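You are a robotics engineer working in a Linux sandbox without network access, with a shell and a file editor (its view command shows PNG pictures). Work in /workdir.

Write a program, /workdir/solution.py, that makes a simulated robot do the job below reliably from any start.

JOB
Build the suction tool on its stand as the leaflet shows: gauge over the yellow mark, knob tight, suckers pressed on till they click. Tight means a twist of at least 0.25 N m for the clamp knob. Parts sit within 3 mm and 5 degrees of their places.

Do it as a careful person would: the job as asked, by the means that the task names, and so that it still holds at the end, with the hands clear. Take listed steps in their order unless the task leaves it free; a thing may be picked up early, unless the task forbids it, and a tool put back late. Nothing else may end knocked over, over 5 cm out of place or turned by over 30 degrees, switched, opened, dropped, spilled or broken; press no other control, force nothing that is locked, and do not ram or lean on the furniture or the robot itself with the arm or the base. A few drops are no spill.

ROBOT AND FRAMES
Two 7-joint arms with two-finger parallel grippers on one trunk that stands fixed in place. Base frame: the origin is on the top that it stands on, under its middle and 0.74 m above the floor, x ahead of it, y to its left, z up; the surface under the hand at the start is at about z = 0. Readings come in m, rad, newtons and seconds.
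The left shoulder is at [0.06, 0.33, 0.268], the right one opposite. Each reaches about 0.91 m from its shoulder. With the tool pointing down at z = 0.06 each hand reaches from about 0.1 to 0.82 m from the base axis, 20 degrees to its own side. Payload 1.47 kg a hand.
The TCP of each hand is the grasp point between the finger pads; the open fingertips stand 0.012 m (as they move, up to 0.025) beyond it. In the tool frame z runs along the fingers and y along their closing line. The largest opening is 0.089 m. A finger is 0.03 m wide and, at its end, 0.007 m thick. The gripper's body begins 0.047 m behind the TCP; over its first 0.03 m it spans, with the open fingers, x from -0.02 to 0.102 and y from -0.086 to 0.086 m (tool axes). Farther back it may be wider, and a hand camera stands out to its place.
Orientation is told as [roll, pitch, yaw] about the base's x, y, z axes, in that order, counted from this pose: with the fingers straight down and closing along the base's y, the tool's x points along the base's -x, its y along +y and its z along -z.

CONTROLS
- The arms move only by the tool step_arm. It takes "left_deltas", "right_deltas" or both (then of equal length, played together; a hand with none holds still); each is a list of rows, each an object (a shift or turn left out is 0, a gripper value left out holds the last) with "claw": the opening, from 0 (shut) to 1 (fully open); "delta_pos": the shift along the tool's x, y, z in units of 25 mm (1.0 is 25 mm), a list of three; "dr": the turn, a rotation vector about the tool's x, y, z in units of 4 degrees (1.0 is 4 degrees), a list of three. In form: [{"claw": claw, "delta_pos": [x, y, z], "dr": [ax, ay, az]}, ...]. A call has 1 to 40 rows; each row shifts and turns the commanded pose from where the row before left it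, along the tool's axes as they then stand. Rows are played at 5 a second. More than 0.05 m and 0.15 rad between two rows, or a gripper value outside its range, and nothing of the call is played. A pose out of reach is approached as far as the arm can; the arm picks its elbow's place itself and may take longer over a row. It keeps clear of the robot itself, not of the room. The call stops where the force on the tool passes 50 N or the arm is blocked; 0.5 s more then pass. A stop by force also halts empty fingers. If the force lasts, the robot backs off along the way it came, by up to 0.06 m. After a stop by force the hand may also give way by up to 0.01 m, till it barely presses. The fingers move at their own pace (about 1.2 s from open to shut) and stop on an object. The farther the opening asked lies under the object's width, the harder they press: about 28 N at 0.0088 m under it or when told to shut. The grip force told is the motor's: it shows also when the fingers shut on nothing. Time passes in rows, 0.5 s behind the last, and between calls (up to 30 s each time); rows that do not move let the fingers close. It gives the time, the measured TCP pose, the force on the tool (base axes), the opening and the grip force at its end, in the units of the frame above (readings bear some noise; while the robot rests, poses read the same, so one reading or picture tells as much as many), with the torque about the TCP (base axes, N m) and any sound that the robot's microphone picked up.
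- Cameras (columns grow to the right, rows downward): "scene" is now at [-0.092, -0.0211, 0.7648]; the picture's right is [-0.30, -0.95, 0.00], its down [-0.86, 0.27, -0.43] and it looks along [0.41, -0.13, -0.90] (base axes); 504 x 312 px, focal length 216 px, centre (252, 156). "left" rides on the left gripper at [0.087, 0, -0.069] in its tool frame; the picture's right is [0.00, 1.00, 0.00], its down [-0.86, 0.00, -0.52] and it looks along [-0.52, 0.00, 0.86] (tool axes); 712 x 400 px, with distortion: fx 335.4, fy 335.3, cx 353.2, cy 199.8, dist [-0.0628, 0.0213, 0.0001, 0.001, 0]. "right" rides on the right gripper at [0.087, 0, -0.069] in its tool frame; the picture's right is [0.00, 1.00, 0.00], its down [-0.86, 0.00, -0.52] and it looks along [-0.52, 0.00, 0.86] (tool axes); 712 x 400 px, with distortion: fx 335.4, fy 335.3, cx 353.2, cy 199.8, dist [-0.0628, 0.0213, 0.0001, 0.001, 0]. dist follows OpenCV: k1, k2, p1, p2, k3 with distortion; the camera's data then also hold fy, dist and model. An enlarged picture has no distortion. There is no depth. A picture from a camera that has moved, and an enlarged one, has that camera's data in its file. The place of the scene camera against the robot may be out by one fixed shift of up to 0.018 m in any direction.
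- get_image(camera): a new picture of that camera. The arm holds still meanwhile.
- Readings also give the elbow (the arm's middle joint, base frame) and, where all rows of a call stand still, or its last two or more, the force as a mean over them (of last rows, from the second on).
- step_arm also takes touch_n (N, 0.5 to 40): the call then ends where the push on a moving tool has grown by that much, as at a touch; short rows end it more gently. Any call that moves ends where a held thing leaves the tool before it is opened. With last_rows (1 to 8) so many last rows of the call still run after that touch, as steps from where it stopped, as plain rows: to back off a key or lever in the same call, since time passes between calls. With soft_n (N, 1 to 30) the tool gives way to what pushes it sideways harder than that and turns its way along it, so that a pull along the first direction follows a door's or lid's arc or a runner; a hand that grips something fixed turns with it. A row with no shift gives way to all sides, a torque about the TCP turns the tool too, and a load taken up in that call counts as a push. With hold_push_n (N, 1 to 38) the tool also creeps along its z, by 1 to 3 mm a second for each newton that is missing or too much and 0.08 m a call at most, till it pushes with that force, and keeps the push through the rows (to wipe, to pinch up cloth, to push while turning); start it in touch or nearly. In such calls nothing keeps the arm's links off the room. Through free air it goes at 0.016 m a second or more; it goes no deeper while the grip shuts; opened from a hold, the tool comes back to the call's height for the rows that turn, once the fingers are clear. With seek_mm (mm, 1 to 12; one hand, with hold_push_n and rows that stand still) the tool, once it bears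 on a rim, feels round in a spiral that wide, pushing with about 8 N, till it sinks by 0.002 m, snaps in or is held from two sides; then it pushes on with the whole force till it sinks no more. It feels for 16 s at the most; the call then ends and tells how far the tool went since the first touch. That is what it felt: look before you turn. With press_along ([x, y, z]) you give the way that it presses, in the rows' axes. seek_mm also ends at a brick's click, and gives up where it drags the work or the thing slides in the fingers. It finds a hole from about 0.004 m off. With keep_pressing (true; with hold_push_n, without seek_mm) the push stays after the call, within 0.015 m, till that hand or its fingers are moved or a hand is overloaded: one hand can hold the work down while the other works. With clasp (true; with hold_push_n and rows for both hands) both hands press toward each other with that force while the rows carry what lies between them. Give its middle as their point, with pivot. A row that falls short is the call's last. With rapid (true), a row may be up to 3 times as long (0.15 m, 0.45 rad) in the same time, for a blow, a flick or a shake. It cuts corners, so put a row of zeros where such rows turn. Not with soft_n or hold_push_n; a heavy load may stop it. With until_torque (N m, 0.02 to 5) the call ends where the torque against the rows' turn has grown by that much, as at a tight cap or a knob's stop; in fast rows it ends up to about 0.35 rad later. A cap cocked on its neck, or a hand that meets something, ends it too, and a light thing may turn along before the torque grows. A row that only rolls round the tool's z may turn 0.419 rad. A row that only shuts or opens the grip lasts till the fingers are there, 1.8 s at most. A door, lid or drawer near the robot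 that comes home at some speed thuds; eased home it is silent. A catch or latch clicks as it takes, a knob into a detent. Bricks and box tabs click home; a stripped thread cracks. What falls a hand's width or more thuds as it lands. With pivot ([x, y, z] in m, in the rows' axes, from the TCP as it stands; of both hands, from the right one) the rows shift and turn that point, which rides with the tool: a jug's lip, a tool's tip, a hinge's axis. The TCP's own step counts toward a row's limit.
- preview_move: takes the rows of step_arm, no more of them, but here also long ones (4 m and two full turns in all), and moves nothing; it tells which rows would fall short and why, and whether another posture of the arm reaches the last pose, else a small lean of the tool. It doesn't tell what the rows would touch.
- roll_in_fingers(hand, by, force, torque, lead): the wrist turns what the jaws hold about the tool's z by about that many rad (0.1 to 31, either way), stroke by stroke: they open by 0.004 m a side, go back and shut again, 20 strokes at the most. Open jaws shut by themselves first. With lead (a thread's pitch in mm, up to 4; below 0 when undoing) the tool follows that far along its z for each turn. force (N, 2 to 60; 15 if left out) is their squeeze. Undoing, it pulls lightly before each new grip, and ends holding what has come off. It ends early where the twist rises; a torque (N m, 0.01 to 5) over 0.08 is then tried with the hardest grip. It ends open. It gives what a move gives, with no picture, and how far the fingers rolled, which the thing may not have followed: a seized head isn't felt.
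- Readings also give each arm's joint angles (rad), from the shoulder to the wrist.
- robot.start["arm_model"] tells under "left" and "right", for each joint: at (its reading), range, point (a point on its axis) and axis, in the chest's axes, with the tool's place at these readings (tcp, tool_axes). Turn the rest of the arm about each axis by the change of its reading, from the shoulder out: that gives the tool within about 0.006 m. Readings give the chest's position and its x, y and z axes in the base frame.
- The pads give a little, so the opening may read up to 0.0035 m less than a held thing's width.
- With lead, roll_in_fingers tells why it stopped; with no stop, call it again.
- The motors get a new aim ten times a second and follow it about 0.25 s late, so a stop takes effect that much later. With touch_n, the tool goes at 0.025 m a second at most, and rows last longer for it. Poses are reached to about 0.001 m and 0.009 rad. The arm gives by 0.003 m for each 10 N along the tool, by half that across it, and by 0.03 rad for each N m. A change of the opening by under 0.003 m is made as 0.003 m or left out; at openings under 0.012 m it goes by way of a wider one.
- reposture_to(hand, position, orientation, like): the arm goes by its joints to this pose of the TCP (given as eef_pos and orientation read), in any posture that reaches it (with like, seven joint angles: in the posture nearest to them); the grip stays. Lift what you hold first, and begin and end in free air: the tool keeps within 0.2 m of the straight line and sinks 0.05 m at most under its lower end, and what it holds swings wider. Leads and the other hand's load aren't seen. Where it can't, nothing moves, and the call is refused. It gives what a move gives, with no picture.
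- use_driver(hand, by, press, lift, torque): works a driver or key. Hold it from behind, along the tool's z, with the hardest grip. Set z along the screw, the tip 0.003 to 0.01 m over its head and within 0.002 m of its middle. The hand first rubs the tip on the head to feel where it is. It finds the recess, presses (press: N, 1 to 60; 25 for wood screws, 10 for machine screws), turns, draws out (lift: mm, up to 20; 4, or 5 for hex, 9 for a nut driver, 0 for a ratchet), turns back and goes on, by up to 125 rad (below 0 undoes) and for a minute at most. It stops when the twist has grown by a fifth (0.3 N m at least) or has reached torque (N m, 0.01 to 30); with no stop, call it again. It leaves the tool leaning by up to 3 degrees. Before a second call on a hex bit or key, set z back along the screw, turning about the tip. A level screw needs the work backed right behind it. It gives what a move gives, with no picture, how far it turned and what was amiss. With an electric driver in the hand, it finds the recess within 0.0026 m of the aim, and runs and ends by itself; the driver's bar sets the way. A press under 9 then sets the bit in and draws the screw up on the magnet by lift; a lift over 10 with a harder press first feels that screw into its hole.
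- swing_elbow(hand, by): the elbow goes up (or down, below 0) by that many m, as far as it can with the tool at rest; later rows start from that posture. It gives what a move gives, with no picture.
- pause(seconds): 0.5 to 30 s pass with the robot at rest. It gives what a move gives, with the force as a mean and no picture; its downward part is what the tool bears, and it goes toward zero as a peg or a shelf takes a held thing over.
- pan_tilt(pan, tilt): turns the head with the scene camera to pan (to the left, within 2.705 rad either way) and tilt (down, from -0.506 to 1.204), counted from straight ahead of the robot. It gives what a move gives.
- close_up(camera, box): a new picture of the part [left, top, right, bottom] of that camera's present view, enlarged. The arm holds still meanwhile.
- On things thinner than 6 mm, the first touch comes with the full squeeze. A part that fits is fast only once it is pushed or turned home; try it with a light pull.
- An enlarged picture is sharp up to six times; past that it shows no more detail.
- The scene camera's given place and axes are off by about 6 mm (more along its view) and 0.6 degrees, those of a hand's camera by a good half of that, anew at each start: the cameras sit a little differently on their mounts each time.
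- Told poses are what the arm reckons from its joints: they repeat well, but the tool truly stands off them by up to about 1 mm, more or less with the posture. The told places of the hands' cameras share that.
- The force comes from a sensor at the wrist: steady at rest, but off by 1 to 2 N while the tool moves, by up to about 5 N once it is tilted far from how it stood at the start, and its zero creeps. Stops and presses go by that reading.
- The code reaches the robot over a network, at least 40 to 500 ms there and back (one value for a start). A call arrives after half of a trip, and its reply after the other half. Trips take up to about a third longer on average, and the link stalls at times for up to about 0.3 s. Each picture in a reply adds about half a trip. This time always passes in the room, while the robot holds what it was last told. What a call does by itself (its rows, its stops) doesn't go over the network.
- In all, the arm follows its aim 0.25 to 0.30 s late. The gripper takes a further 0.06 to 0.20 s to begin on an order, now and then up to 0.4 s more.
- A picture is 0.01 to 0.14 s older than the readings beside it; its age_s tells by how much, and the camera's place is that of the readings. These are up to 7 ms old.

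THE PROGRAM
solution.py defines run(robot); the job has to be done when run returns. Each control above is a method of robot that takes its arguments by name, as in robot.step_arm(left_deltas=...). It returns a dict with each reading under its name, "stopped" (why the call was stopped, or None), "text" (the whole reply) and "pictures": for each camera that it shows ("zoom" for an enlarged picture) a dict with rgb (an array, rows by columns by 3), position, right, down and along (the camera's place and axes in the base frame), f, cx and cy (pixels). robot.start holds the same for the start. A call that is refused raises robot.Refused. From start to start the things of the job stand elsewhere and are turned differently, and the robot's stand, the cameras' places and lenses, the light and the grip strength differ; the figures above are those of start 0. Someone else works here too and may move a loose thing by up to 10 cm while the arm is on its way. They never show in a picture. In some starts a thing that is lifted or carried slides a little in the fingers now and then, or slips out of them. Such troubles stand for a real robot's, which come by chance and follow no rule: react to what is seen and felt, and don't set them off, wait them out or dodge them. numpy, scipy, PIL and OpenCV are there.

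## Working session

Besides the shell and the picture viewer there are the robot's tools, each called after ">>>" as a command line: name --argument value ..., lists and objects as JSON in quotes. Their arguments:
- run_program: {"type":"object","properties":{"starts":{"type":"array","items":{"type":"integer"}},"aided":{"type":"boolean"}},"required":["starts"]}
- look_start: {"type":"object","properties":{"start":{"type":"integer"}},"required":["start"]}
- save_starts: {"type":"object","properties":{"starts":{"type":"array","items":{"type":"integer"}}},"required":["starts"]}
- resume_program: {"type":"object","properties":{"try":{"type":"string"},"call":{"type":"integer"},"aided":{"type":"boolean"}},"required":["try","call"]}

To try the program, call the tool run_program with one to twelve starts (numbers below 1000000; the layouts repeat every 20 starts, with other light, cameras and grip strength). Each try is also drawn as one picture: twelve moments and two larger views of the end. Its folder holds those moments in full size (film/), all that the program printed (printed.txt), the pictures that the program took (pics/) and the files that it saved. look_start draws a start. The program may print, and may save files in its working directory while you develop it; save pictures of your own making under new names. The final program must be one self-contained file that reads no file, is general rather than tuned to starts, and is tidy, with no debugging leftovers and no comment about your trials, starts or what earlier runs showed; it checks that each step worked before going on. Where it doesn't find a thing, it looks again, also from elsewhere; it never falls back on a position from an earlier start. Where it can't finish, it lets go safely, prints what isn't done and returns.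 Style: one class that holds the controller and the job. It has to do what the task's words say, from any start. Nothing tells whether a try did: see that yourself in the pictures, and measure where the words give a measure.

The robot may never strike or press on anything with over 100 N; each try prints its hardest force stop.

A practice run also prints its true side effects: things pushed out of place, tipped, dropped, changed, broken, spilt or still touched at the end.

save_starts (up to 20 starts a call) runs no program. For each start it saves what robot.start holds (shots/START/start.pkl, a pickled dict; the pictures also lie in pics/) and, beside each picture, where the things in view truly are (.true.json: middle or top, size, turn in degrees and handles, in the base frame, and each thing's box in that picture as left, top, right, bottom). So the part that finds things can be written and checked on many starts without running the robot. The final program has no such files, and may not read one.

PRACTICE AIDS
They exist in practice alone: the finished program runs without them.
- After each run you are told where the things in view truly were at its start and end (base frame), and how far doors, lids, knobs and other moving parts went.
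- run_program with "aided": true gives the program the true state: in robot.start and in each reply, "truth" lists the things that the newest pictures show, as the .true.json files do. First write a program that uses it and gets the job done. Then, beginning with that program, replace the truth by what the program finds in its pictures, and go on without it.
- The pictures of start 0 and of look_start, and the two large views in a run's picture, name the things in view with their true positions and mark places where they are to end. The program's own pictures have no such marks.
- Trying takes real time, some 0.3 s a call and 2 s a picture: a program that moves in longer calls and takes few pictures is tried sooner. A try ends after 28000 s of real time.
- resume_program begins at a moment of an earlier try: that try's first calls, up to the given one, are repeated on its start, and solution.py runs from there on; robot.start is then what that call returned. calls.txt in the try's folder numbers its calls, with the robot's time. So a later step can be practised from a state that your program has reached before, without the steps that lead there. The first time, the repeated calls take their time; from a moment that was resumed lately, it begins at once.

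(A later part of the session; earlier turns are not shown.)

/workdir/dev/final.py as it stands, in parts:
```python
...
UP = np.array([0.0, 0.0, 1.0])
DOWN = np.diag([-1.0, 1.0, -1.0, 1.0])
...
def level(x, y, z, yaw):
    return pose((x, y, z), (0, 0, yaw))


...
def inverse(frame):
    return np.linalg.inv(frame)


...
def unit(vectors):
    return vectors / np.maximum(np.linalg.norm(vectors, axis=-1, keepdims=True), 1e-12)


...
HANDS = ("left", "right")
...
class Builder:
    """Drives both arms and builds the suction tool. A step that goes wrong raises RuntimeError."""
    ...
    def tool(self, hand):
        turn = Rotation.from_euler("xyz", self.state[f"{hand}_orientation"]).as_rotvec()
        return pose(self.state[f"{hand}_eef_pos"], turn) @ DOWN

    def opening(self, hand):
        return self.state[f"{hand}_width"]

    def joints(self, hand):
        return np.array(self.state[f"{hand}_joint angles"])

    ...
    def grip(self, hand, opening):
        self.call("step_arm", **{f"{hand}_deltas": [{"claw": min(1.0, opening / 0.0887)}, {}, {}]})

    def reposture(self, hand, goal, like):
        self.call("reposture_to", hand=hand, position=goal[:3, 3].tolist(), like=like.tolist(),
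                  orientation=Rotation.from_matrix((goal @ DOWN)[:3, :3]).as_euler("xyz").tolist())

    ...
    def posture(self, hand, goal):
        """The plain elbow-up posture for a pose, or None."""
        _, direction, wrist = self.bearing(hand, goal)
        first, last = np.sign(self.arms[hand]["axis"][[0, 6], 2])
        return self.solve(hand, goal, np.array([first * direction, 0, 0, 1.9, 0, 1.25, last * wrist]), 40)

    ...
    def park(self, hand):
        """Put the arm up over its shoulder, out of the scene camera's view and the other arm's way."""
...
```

```bash
cd /workdir; cat > dev/e5.py <<'E'
def run(robot):
    b=Builder(robot); out=[]
    for h in HANDS: b.park(h)
    def cam_pose(p,along):
        along=unit(np.array(along,float)); right=unit(np.cross(UP,along)); down=np.cross(along,right)
        C=np.eye(4); C[:3]=np.c_[right,down,along,p]; return C@inverse(b.mounts['left'])
    def rep(h,g):
        q=b.posture(h,g); b.reposture(h,g,q if q is not None else b.joints(h))
    def snap(name):
        r=robot.close_up(camera='left',box=[156,0,556,400])['pictures']['zoom']; out.append((name,r,b.tool('right'),b.opening('right'),b.joints('right')))
    rep('left',cam_pose((0.33,0.2,0.36),(0,-1,0)))
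    for yaw,ws in ((0.0,(0.0887,)),(np.pi/2,(0.0887,0.05))):
        g=level(0.33,-0.22,0.26,yaw+np.pi)@DOWN
        rep('right',g)
        for w in ws: b.grip('right',w); snap('g')
    b.parked.clear(); b.park('right')
    rep('left',cam_pose((0.27,0.08,0.25),(-0.21,-0.41,-0.1))); snap('base')
    rep('left',cam_pose((0.3,0.1,0.25),(-0.3,-0.1,-0.1))); snap('pole')
    import pickle; pickle.dump(out,open('g.pkl','wb'))
E
cat dev/final.py dev/e5.py > solution.py
```

```text
(no output)
```

>>> run_program --starts '[0]' --aided true

```text
start 0: the program ran to its end; ended at 35 s after 22 calls; force stops 0; side effects: none; picture: runs/021_start0/film.png
truly, at the start (base frame, m): ejector block middle [0.226, -0.112, 0.012], turned 176.0 degrees; suction frame middle [0.227, 0.183, 0.012], turned 71.0 degrees; clamp knob middle [0.221, -0.012, 0.011], turned -170.0 degrees; bellows sucker middle [0.129, -0.191, 0.015], turned 158.0 degrees; bellows sucker middle [0.354, -0.205, 0.015], turned -139.0 degrees; bellows sucker middle [0.197, -0.349, 0.015], turned -138.0 degrees; bellows sucker middle [0.24, -0.228, 0.015], turned 93.0 degrees; leaflet middle [0.56, -0.112, 0.133], turned -86.0 degrees
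truly, at the end (base frame, m): ejector block middle [0.226, -0.112, 0.012], turned 176.0 degrees; suction frame middle [0.227, 0.183, 0.012], turned 71.0 degrees; clamp knob middle [0.221, -0.012, 0.011], turned -170.0 degrees; bellows sucker middle [0.129, -0.191, 0.015], turned 158.0 degrees; bellows sucker middle [0.354, -0.205, 0.015], turned -139.0 degrees; bellows sucker middle [0.197, -0.349, 0.015], turned -138.0 degrees; bellows sucker middle [0.24, -0.228, 0.015], turned 93.0 degrees; leaflet middle [0.56, -0.112, 0.133], turned -86.0 degrees
```

```bash
cd /workdir && ls dev && wc -l dev/p*.py && cat dev/p1_geo.py dev/p2_models.py
```

```text
L.py
X0.pkl
base.py
cal5.npy
dims.py
e1.py
e2.py
e3.py
e4.py
e5.py
final.py
layouts.pkl
mk.sh
mont.py
p1_geo.py
p2_models.py
p3_fit.py
p4_find.py
p5_job.py
p6_dev.py
scenes0.png
scenes1.png
sv.py
t.png
t.py
t2.png
t2.py
t3.png
tplan.py
tsurvey.py
  133 dev/p1_geo.py
  131 dev/p2_models.py
  168 dev/p3_fit.py
   95 dev/p4_find.py
  595 dev/p5_job.py
   62 dev/p6_dev.py
 1184 total
import itertools

import cv2
import numpy as np
from scipy.optimize import least_squares
from scipy.spatial import ConvexHull
from scipy.spatial.transform import Rotation

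MM = 0.001
DEG = np.pi / 180
UP = np.array([0.0, 0.0, 1.0])
DOWN = np.diag([-1.0, 1.0, -1.0, 1.0])


# ---------------------------------------------------------------- poses (4 x 4 matrices)

def pose(position=(0, 0, 0), turn=(0, 0, 0)):
    result = np.eye(4)
    result[:3, :3] = Rotation.from_rotvec(turn).as_matrix()
    result[:3, 3] = position
    return result


def level(x, y, z, yaw):
    return pose((x, y, z), (0, 0, yaw))


def moved(start, shift=(0, 0, 0), turn=(0, 0, 0)):
    """The pose shifted along, and turned in place about, the base's axes."""
    result = pose(start[:3, 3] + shift, turn)
    result[:3, :3] = result[:3, :3] @ start[:3, :3]
    return result


def apply(frame, points):
    return np.asarray(points) @ frame[:3, :3].T + frame[:3, 3]


def inverse(frame):
    return np.linalg.inv(frame)


def turn_between(start, end):
    return Rotation.from_matrix(end[:3, :3] @ start[:3, :3].T).as_rotvec()


def distance(start, end):
    return np.linalg.norm(end[:3, 3] - start[:3, 3])


def yaw_of(frame):
    return np.arctan2(frame[1, 0], frame[0, 0])


def tilt_of(frame):
    return np.arccos(np.clip(frame[2, 2], -1, 1))


def wrap(angle, period=2 * np.pi):
    return (angle + period / 2) % period - period / 2


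def unit(vectors):
    return vectors / np.maximum(np.linalg.norm(vectors, axis=-1, keepdims=True), 1e-12)


# ---------------------------------------------------------------- shapes (drawn in mm)

# For each colour: the picture layer that shows it, and the sign of its contrast there.
COLOURS = {"black": (0, -1), "white": (0, 1), "metal": (0, 0),
           "blue": (1, -1), "brass": (1, 1), "red": (2, 1)}


def ring(radius, z, x=0.0, y=0.0, corners=24, phase=0.0):
    angles = phase + np.arange(corners) * 2 * np.pi / corners
    return np.column_stack([x + radius * np.cos(angles), y + radius * np.sin(angles),
                            np.full(corners, float(z))])


def oblong(length, width, z, x=0.0, y=0.0, corner=0.0, steps=2):
    points = []
    for quarter, (sx, sy) in enumerate([(1, 1), (-1, 1), (-1, -1), (1, -1)]):
        for angle in (quarter + np.linspace(0, 1, steps if corner else 1)) * np.pi / 2:
            points.append([x + sx * (length / 2 - corner) + corner * np.cos(angle),
                           y + sy * (width / 2 - corner) + corner * np.sin(angle), z])
    return np.array(points)


def solid(colour, *outlines):
    """A convex body round the outlines, with its edges and the faces on both sides of each."""
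    points = np.vstack(outlines) * MM
    hull = ConvexHull(points)
    edges = []
    for face, (corners, others) in enumerate(zip(hull.simplices, hull.neighbors)):
        for k, other in enumerate(others):
            one, two = hull.equations[face, :3], hull.equations[other, :3]
            if other > face and one @ two < 0.99999:
                edges.append((*points[np.delete(corners, k)], one, two, one + two))
    return {"colour": colour, "edges": edges, "points": points[hull.vertices],
            "planes": np.unique(hull.equations.round(7), axis=0)}


def mark(colour, outline):
    """A flat marking or a hole's rim, drawn anticlockwise as seen from its open side."""
    points = np.asarray(outline, float) * MM
    following = np.roll(points, -1, axis=0)
    normal = unit(np.cross(points, following).sum(axis=0))
    return {"colour": colour,
            "edges": [(a, b, normal, -normal, np.cross(b - a, normal)) for a, b in zip(points, following)]}


def chamfered(length, width, height, chamfer, y=0.0):
    inner = length - 2 * chamfer, width - 2 * chamfer
    return [*(oblong(*inner, z, y=y) for z in (0, height)),
            *(oblong(length, width, z, y=y, corner=chamfer) for z in (chamfer, height - chamfer))]


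def shape(*pieces, spacing=1.2, creases=True):
    """Join solids and marks, and spread sample points along all their edges."""
    rows = []
    for piece in pieces:
        for a, b, one, two, out in piece["edges"]:
            length = np.linalg.norm(b - a)
            count = int(np.ceil(length / (spacing * MM)))
            rows += [[*(a + (b - a) * (k + 0.5) / count), *(b - a) / count, *one, *two, *out,
                      *COLOURS[piece["colour"]], "planes" not in piece] for k in range(count)]
    rows = np.array(rows)
    solids = [piece for piece in pieces if "planes" in piece]
    return {"point": rows[:, 0:3], "step": rows[:, 3:6], "one": rows[:, 6:9], "two": rows[:, 9:12],
            "out": rows[:, 12:15], "layer": rows[:, 15].astype(int), "sign": rows[:, 16],
            "marked": rows[:, 17] > 0, "creases": creases, "solids": solids,
            "corners": np.vstack([piece["points"] for piece in solids])}


def turned(colour, *profile, x=0.0, y=0.0, corners=24, phase=0.0):
    return solid(colour, *(ring(radius, z, x, y, corners, phase) for radius, z in profile))


def stub(colour, *profile, corners=24):
    """A turned piece that lies along x, at half the block's height."""
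    return solid(colour, *(ring(radius, x, corners=corners)[:, [2, 0, 1]] + (0, 0, 12) for radius, x in profile))


def lobe(number, z):
    angles = (number + np.array([-0.38, -0.12, 0.12, 0.38])) * 2 * np.pi / 7
    radii = np.array([18, 21, 21, 18])
    return np.column_stack([radii * np.cos(angles), radii * np.sin(angles), np.full(4, z)])


def holes(colour, z):
    return [mark(colour, ring(radius, z, y=y)) for radius, y in ((3.45, -18), (4.65, 0), (3.45, 18))]


def sucker(squash=1.0):
    profiles = ([(9, 0), (9, 13)], [(9, 10.6), (13.55, 13.6), (9, 16.6)],
                [(9, 16.8), (14.1, 19.8), (9, 22.8)], [(9, 23), (15, 28.4)])
    return shape(*(solid("blue", *(ring(radius, z, corners=32) * (1, squash, 1) for radius, z in profile))
                   for profile in profiles))


# Every shape stands on z = 0. The yellow mark and the gauge lie along x, the pins along y.
NIPPLES = [(x, y) for x in (-34, 34) for y in (-59, 59)]
STAND = shape(
    solid("blue", *chamfered(110, 110, 7.7, 1.5)),
    mark("brass", [(52.5, -17.4, 8), (52.5, 17.4, 8), (28, 0, 8)]),
    turned("metal", (22.5, 7.7), (22.5, 29)),
    turned("red", (30.6, 28.6), (31.3, 29.3), (31.3, 49.3), (30.6, 50), corners=40),
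    *(turned("metal", (3, 50), (3, 80.8), (2, 81.8), y=y) for y in (-18, 18)),
    turned("metal", (4, 50), (4, 97.5), (3, 98.5)))
SHAPES = {
    "block": shape(
        solid("black", *(oblong(44, 56, z, corner=4, steps=4) for z in (0, 23.6))),
        *holes("black", 23.7),
        stub("white", (11, 23), (11, 32)),
        stub("brass", (7, -22), (7, -26.2), corners=6),
        stub("brass", (5, -26.2), (3.7, -39.9))),
    "frame": shape(
        solid("metal", *(oblong(39.5, 95.6, z, corner=0.7) for z in (0, 9.8))),
        *holes("metal", 9.9),
        *(solid("metal", *chamfered(92, 22, 10, 2, y)) for y in (-59, 59)),
        *(mark("black", oblong(46, 6, 10.1, y=y)) for y in (-59, 59)),
        *(turned("brass", (7.8, 10), (7.8, 14), x=x, y=y, corners=6, phase=30 * DEG) for x, y in NIPPLES),
        *(turned("brass", (3.45, 14), (3.45, 22.7), (2.3, 23.8), x=x, y=y) for x, y in NIPPLES)),
    "knob": shape(
        *(solid("black", lobe(k, 8.5), lobe(k, 20.5)) for k in range(7)),
        solid("black", *(lobe(k, z)[[0, 3]] for k in range(7) for z in (8.5, 20.5))),
        turned("black", (11, 0), (11, 8.5)),
        mark("brass", ring(6.2, 20.9)), creases=False),
    "sucker": sucker(),
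}


def on_leaflet(points):
    """Places on the leaflet's face (to the right of and up from the middle of its foot), in its frame."""
    return np.array([(-up * np.sin(30 * DEG), right, up * np.cos(30 * DEG)) for right, up in points])


# The leaflet faces along x. Its blue drawings serve to find it.
LEAFLET = shape(
    solid("white", on_leaflet([(-210, 0), (210, 0), (210, 305), (-210, 305)]), [(-193, -210, 0), (-193, 210, 0)]),
    *(mark("blue", on_leaflet(drawing)) for drawing in (
        [(58, 98), (66, 84), (184, 84), (193, 98), (174, 116), (76, 116)],
        [(58, 32), (76, 14), (175, 14), (194, 32), (182, 47), (68, 47)],
        [(-74, 35), (-17, 14), (21, 45), (-36, 62)],
        [(-197, 189), (-144, 168), (-108, 198), (-159, 215)],
        [(-97, 168), (-43, 148), (-6, 179), (-60, 196)],
        [(12, 164), (54, 147), (87, 172), (44, 186)],
        [(-185, 27), (-146, 12), (-119, 35), (-157, 47)])), spacing=6)


# The robot's fixed parts, and an arm as it stands parked (the left one; the right is its mirror image).
POSTS = shape(turned("metal", (55, 0), (55, 800), corners=12),
              *(turned("metal", (72, 0), (72, 330), x=60, y=y, corners=12) for y in (-330, 330)), spacing=100)
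PARKED = {hand: shape(solid("metal", ring(80, 330, 60, side * 330), ring(110, 600, 30, side * 345)),
                      turned("metal", (150, 595), (150, 900), x=270, y=side * 215, corners=12), spacing=100)
          for hand, side in (("left", 1), ("right", -1))}


def fingertip(opening):
    """How far the fingertips stand beyond the TCP: the fingers swing on links of 55 mm."""
    return np.sqrt(0.055 ** 2 - (opening / 2 - 0.0089) ** 2) - 0.030


def finger_outlines(opening, side):
    """Sections through one finger, from its tip back to the gripper's body (tool frame, mm)."""
    inner, tip = opening / 2 / MM, fingertip(opening) / MM
    return [oblong(30, thickness, z, y=side * (inner + thickness / 2))
            for thickness, z in ((7, tip), (12, tip - 20), (24, tip - 40), (41, -47))]


def fingers(opening):
    sections = [finger_outlines(opening, side) for side in (-1, 1)]
    return shape(*(solid("black", *pair) for finger in sections for pair in zip(finger, finger[1:])), spacing=100)


def gripper_points(opening):
    """Points all over the outside of the gripper, its camera and the wrist (tool frame)."""
    def between(near, far, across, along):
        u, v, w = np.meshgrid(*(np.linspace(0, 1, count) for count in (*across, along)), indexing="ij")
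        skin = ((u % 1 == 0) | (v % 1 == 0) | (w == 0))
        u, v, w = (value[skin][:, None] for value in (u, v, w))
        corner = [(1 - w) * near[k] + w * far[k] for k in range(4)]
        return corner[0] + u * (corner[1] - corner[0]) + v * (corner[3] - corner[0])

    points = [between(oblong(122, 172, -47, x=41), oblong(122, 172, -77, x=41), (11, 15), 3),
              between(oblong(148, 140, -78, x=32), oblong(148, 110, -150, x=32), (9, 9), 5),
              *(ring(48, z, corners=12) for z in range(-170, -300, -30))]
    for side in (-1, 1):
        finger = finger_outlines(opening, side)
        points += [between(near, far, (4, 2), 3) for near, far in zip(finger, finger[1:])]
    return np.vstack(points) * MM


def clearance(points, things, enough=0.03):
    """The least gap between the points and the things, as far as it is under what is enough."""
    gap = enough
    for model, place in things:
        local = apply(inverse(place), points)
        low, high = model["corners"].min(axis=0) - gap, model["corners"].max(axis=0) + gap
        local = local[np.all((local > low) & (local < high), axis=1)]
        for piece in model["solids"] if len(local) else []:
            gap = min(gap, (local @ piece["planes"][:, :3].T + piece["planes"][:, 3]).max(axis=1).min())
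    return gap
```

```bash
cd /workdir && cat dev/p3_fit.py dev/p4_find.py
```

```text
# ---------------------------------------------------------------- pictures

def make_view(picture, correction):
    """A picture as three layers (brightness, yellow against blue, red against green) with its camera."""
    rgb = picture["rgb"].astype(np.float32)
    brightest = rgb.max(axis=2)
    grey = (rgb.min(axis=2) > 0.65 * brightest) & (brightest > 40) & (brightest < 240)
    if grey.mean() > 0.02:
        cast = np.median(rgb[grey], axis=0)
        rgb *= cast.mean() / cast
    red, green, blue = cv2.split(cv2.GaussianBlur(rgb, (0, 0), 0.8))
    told = np.eye(4)
    told[:3] = np.column_stack([picture[key] for key in ("right", "down", "along", "position")])
    told[:3, :3] = Rotation.from_matrix(told[:3, :3]).as_matrix()
    return {"layers": cv2.merge([(red + green + blue) / 3, (red + green) / 2 - blue, red - green]),
            "told": told, "camera": told @ correction, "size": np.array(rgb.shape[1::-1]),
            "f": picture["f"], "centre": np.array([picture["cx"], picture["cy"]]) - 0.5}


def project(view, points):
    local = apply(inverse(view["camera"]), points)
    return view["centre"] + view["f"] * local[..., :2] / np.maximum(local[..., 2:], 1e-3)


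def on_plane(view, pixels, height):
    flat = (np.asarray(pixels, float) - view["centre"]) / view["f"]
    rays = np.concatenate([flat, np.ones(flat.shape[:-1] + (1,))], axis=-1) @ view["camera"][:3, :3].T
    eye = view["camera"][:3, 3]
    return eye + rays * (height - eye[2]) / np.minimum(rays[..., 2:], -1e-3)


def in_picture(view, pixels, margin=3):
    return np.all((pixels > margin) & (pixels < view["size"] - 1 - margin), axis=-1)


def ray_hits(piece, eye, points, reach, inset):
    """Whether the rays from the eye through the points meet the solid within reach times their length."""
    planes = piece["planes"]
    gap = -(planes[:, :3] @ eye + planes[:, 3] + inset)
    rate = (points - eye) @ planes[:, :3].T
    along = gap / np.where(np.abs(rate) < 1e-12, 1e-12, rate)
    enter = np.where(rate < 0, along, 0).max(axis=1)
    return enter < np.minimum(np.where(rate >= 0, along, np.inf).min(axis=1), reach)


def visible_edges(view, model, place, others=()):
    """The model's edge samples that this view can show, with the contrast to expect across each."""
    eye = view["camera"][:3, 3]
    ray = model["point"] - apply(inverse(place), eye)
    one, two = (np.sum(ray * model[side], axis=1) < 0 for side in ("one", "two"))
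    crease = one & two & (np.sum(model["one"] * model["two"], axis=1) < 0.85) & model["creases"]
    index = np.flatnonzero(np.where(model["marked"], one, (one != two) | crease))
    points = apply(place, model["point"][index])
    across = unit(np.cross(ray[index], model["step"][index]))
    across *= np.sign(np.sum(across * model["out"][index], axis=1))[:, None]
    beside = points + 0.5 * MM * across @ place[:3, :3].T
    layer, sign = model["layer"][index], model["sign"][index]
    seen, plain = in_picture(view, project(view, points)), crease[index]
    for body, at in [(model, place), *others]:
        back = inverse(at)
        for piece in body["solids"]:
            seen &= ~ray_hits(piece, apply(back, eye), apply(back, points), 1.0,
                              0.15 * MM if body is model else 0.0)
            alike = (layer == COLOURS[piece["colour"]][0]) & (sign == COLOURS[piece["colour"]][1])
            plain |= (alike & ~model["marked"][index]
                      & ray_hits(piece, apply(back, eye), apply(back, beside), np.inf, 0.0))
    index, plain = index[seen], plain[seen]
    ends = [project(view, apply(place, model["point"][index] + side * model["step"][index] / 2))
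            for side in (-1, 1)]
    return {"point": model["point"][index], "step": model["step"][index], "out": model["out"][index],
            "layer": np.where(plain, 0, layer[seen]), "sign": np.where(plain, 0, sign[seen]),
            "weight": np.linalg.norm(ends[1] - ends[0], axis=1) * np.where(plain, 0.3, 1.0),
            "outline": ~plain}


def edge_normals(view, edges, place):
    """Pixels and outward picture normals of the samples, and how a shift in space moves them."""
    points = apply(place, edges["point"])
    ray = points - view["camera"][:3, 3]
    across = unit(np.cross(ray, edges["step"] @ place[:3, :3].T))
    across *= np.sign(np.sum(across * (edges["out"] @ place[:3, :3].T), axis=1))[:, None]
    flat = across @ view["camera"][:3, :2]
    size = np.maximum(np.linalg.norm(flat, axis=1, keepdims=True), 1e-6)
    gain = view["f"] / (ray @ view["camera"][:3, 2])[:, None] / size
    return project(view, points), flat / size, across * gain


def match_edges(view, edges, pixels, normals, width):
    """For each sample, the offset (px) and the strength (0 to 1) of the likeliest edge across it."""
    reach = int(2.5 * width) + 3
    offsets = np.arange(-reach, reach + 1)
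    line = pixels[:, None] + offsets[None, :, None] * normals[:, None]
    aside = normals[:, None, ::-1] * (1, -1)
    values = sum(cv2.remap(view["layers"], (line + k * aside).astype(np.float32), None,
                           cv2.INTER_LINEAR, borderMode=cv2.BORDER_REPLICATE) for k in (-1, 0, 1)) / 3
    rows = np.arange(len(pixels))
    profile = values[rows, :, edges["layer"]]
    fall = profile[:, :-2] - profile[:, 2:]
    sign = edges["sign"][:, None]
    fall = np.where(sign == 0, np.abs(fall), fall * sign)
    contrast = np.maximum(fall / (values[:, 1:-1, 0] + 15), 0)[:, 1:-1]
    before, middle, after = fall[:, :-2], fall[:, 1:-1], fall[:, 2:]
    strength = contrast ** 2 / (contrast ** 2 + 0.1 ** 2) * ((middle >= before) & (middle > after))
    spot = offsets[2:-2] + 0.5 * (after - before) / np.maximum(2 * middle - before - after, 1e-6)
    best = np.argmax(strength * np.exp(-0.5 * np.minimum(spot / width, 6) ** 2), axis=1)
    return np.clip(spot[rows, best], -reach, reach), strength[rows, best]


def fit(view, model, guess, spread, others=(), reach=2.0, axes=np.eye(3)):
    """Fit the model's edges to the picture, from within about reach mm.

    spread is how far the pose may lie from the guess: three shifts (mm) and three turns (degrees)
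    about the axes. Gives the pose and the share of its outline that was found.
    """
    scale = np.array(spread, float) * np.repeat([MM, DEG], 3)
    change, place, share = np.zeros(6), guess, 0.0
    width = reach * MM * view["f"] / distance(view["camera"], guess)
    for step, width in enumerate(np.r_[np.geomspace(max(width, 1.5), 1.2, 9), [1.2] * 3]):
        if step % 4 == 0:
            edges = visible_edges(view, model, place, others)
            if edges["weight"][edges["outline"]].sum() < 30:
                return guess, 0.0
        pixels, normals, pull = edge_normals(view, edges, place)
        offset, strength = match_edges(view, edges, pixels, normals, width)
        lever = edges["point"] @ place[:3, :3].T
        slope = np.hstack([pull @ axes, np.cross(lever, pull) @ axes]) * scale
        update = np.zeros(6)
        for _ in range(3):
            miss = (offset - slope @ update) / width
            weight = edges["weight"] * strength / (1 + miss ** 2) ** 2 / (5 * width ** 2)
            update = np.linalg.solve((slope.T * weight) @ slope + np.eye(6),
                                     slope.T @ (weight * offset) - change)
        change += update
        place = moved(guess, axes @ (change * scale)[:3], axes @ (change * scale)[3:])
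        found = strength / (1 + (offset / 2.0) ** 4)
        share = np.average(found, weights=edges["weight"] * edges["outline"])
    return place, share


def search(view, model, guesses, reach, others=(), slack=0.7):
    """Slide each guess over its level by up to reach mm; gives the one whose outline is best borne out."""
    per_mm = MM * view["f"] / distance(view["camera"], guesses[0])
    blur = max(1.0, slack * per_mm, reach * per_mm / 20)
    smooth = cv2.GaussianBlur(view["layers"], (0, 0), blur)
    slopes = np.stack([cv2.Sobel(smooth, cv2.CV_32F, 1, 0), cv2.Sobel(smooth, cv2.CV_32F, 0, 1)], axis=-1)
    slopes *= blur / 8 / (smooth[:, :, :1, None] + 15)
    side = np.arange(-reach, reach + 1e-6, 1.3 * blur / per_mm) * MM
    shifts = np.array([(x, y, 0) for x in side for y in side])
    best, best_score = guesses[0], -np.inf
    for guess in guesses:
        edges = visible_edges(view, model, guess, others)
        weight = np.cumsum(edges["weight"] * edges["outline"])
        if not len(weight) or weight[-1] < 10:
            continue
        chosen = np.searchsorted(weight, (np.arange(150) + 0.5) / 150 * weight[-1])
        edges = {key: value[chosen] for key, value in edges.items()}
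        normals = edge_normals(view, edges, guess)[1]
        pixels = project(view, apply(guess, edges["point"]) + shifts[:, None])
        u, v = np.moveaxis(np.clip(pixels.round().astype(int), 0, view["size"] - 1), -1, 0)
        slope = slopes[v, u, edges["layer"]]
        fall = -np.sum(slope * normals, axis=-1)
        fall = np.where(edges["sign"] == 0, 0.5 * np.abs(fall), np.maximum(fall * edges["sign"], 0))
        scores = np.mean(fall ** 2 / (np.sum(slope ** 2, axis=-1) + 0.06 ** 2) * in_picture(view, pixels), axis=1)
        if scores.max() > best_score:
            best, best_score = moved(guess, shifts[scores.argmax()]), scores.max()
    return best


def stitched(tiles):
    """One picture from overlapping enlargements of one view, with their exposures evened out."""
    cx, cy = (max(tile[key] for tile in tiles) for key in ("cx", "cy"))
    corners = np.array([(round(cy - tile["cy"]), round(cx - tile["cx"])) for tile in tiles])
    canvas = np.zeros((*(corners.max(axis=0) + tiles[0]["rgb"].shape[:2]), 3), np.float32)
    for tile, (top, left) in zip(tiles, corners):
        patch = canvas[top:top + tile["rgb"].shape[0], left:left + tile["rgb"].shape[1]]
        shared = patch.any(axis=2)
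        patch[:] = tile["rgb"] * (patch[shared].sum() / tile["rgb"][shared].sum() if shared.any() else 1.0)
    return {**tiles[0], "rgb": canvas, "cx": cx, "cy": cy}


def covered(view, things, margin=2):
    """The part of the picture that these things take up."""
    mask = np.zeros(view["size"][::-1], np.uint8)
    for model, place in things:
        for piece in model["solids"]:
            pixels = np.clip(project(view, apply(place, piece["points"])), -2e4, 2e4)
            cv2.fillConvexPoly(mask, cv2.convexHull(pixels.round().astype(np.int32)), 1)
    return cv2.dilate(mask, np.ones((2 * margin + 1,) * 2, np.uint8)) > 0


def blobs(view, colour, height, smallest, largest, known=()):
    """Middles of the patches of a colour and a size (mm across), laid at a height; the largest first."""
    bright, yellow, red = cv2.split(view["layers"])
    if colour == "black":
        small = cv2.resize(np.clip(bright, 0, 255).astype(np.uint8), None, fx=0.125, fy=0.125)
        window = int(0.07 * view["f"] / view["camera"][2, 3] / 8) * 2 + 3
        ground = cv2.resize(cv2.medianBlur(small, window), bright.shape[::-1])
        mask = (bright < 0.55 * ground) & (np.abs(yellow) < 0.35 * (bright + 15))
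    else:
        mask = {"blue": -yellow / 0.35, "brass": yellow / 0.4, "red": red / 0.7}[colour] > bright + 15
    mask = cv2.morphologyEx((mask & ~covered(view, known)).astype(np.uint8), cv2.MORPH_OPEN, np.ones((3, 3)))
    _, _, stats, middles = cv2.connectedComponentsWithStats(mask)
    points = on_plane(view, middles[1:], height)
    depth = (points - view["camera"][:3, 3]) @ view["camera"][:3, 2]
    size = np.sqrt(stats[1:, cv2.CC_STAT_AREA]) * depth / view["f"] / MM
    fitting = (size > smallest) & (size < largest) & (np.hypot(*points[:, :2].T) < 1.0)
    return points[fitting][np.argsort(-size[fitting])]


def best_fit(view, model, guesses, reach, others=(), slack=0.7, spread=(5, 5, 0, 0, 0, 8)):
    found = search(view, model, guesses, reach, others, slack)
    return fit(view, model, found, spread, others, reach=2.5 * slack)


def find_stand(view):
    results = [best_fit(view, STAND, [level(x, y, 0, yaw) for yaw in np.arange(0, 360, 5) * DEG], 6, slack=1.5)
               for x, y, _ in blobs(view, "red", 0.045, 35, 80)[:4]]
    place, share = max(results, key=lambda result: result[1], default=(None, 0))
    return place if share > 0.5 else None


def find_leaflet(view):
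    drawing = on_leaflet([(126, 100)])[0] * MM
    for point in blobs(view, "blue", drawing[2], 35, 85)[:8]:
        facing = np.arctan2(*(view["camera"][:3, 3] - point)[1::-1])
        guesses = [level(*point, facing + turn) @ pose(-drawing) for turn in np.arange(-100, 101, 4) * DEG]
        place, share = best_fit(view, LEAFLET, guesses, 15, slack=5, spread=(20, 20, 5, 0.5, 0.5, 5))
        if share > 0.4:
            return level(*place[:2, 3], 0, yaw_of(place))
    return None


def find_parts(view, known):
    """Loose parts in the picture, as (kind, pose), leaving out what the known things cover."""
    found = []

    def accept(results):
        kind, place, share = max(results, key=lambda result: result[2])
        if share > 0.55:
            found.append((kind, place))

    def things():
        return [*known, *((SHAPES[kind], place) for kind, place in found)]

    def at(kind, point, yaws):
        guesses = [level(*point[:2], 0, yaw) for yaw in yaws]
        return kind, *best_fit(view, SHAPES[kind], guesses, 6, things(), slack=1.0)

    for point in blobs(view, "blue", 0.02, 15, 40, known):
        accept([at("sucker", point, [0])])
    for point in blobs(view, "black", 0.015, 22, 75, things()):
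        accept([at("knob", point, np.arange(0, 51, 7) * DEG), at("block", point, np.arange(0, 360, 6) * DEG)])
    guesses = []
    for one, two in itertools.permutations(blobs(view, "brass", 0.015, 6, 22, things())[:12], 2):
        for a, b in itertools.combinations(np.array(NIPPLES) * MM, 2):
            if abs(np.linalg.norm(two - one) - np.linalg.norm(b - a)) < 0.008:
                yaw = np.arctan2(*(two - one)[1::-1]) - np.arctan2(*(b - a)[::-1])
                guesses.append(level(*(one + two)[:2] / 2, 0, yaw) @ level(*-(a + b) / 2, 0, 0))
    if guesses:
        accept([("frame", *best_fit(view, SHAPES["frame"], guesses, 4, things(), slack=1.0))])
    return found
```

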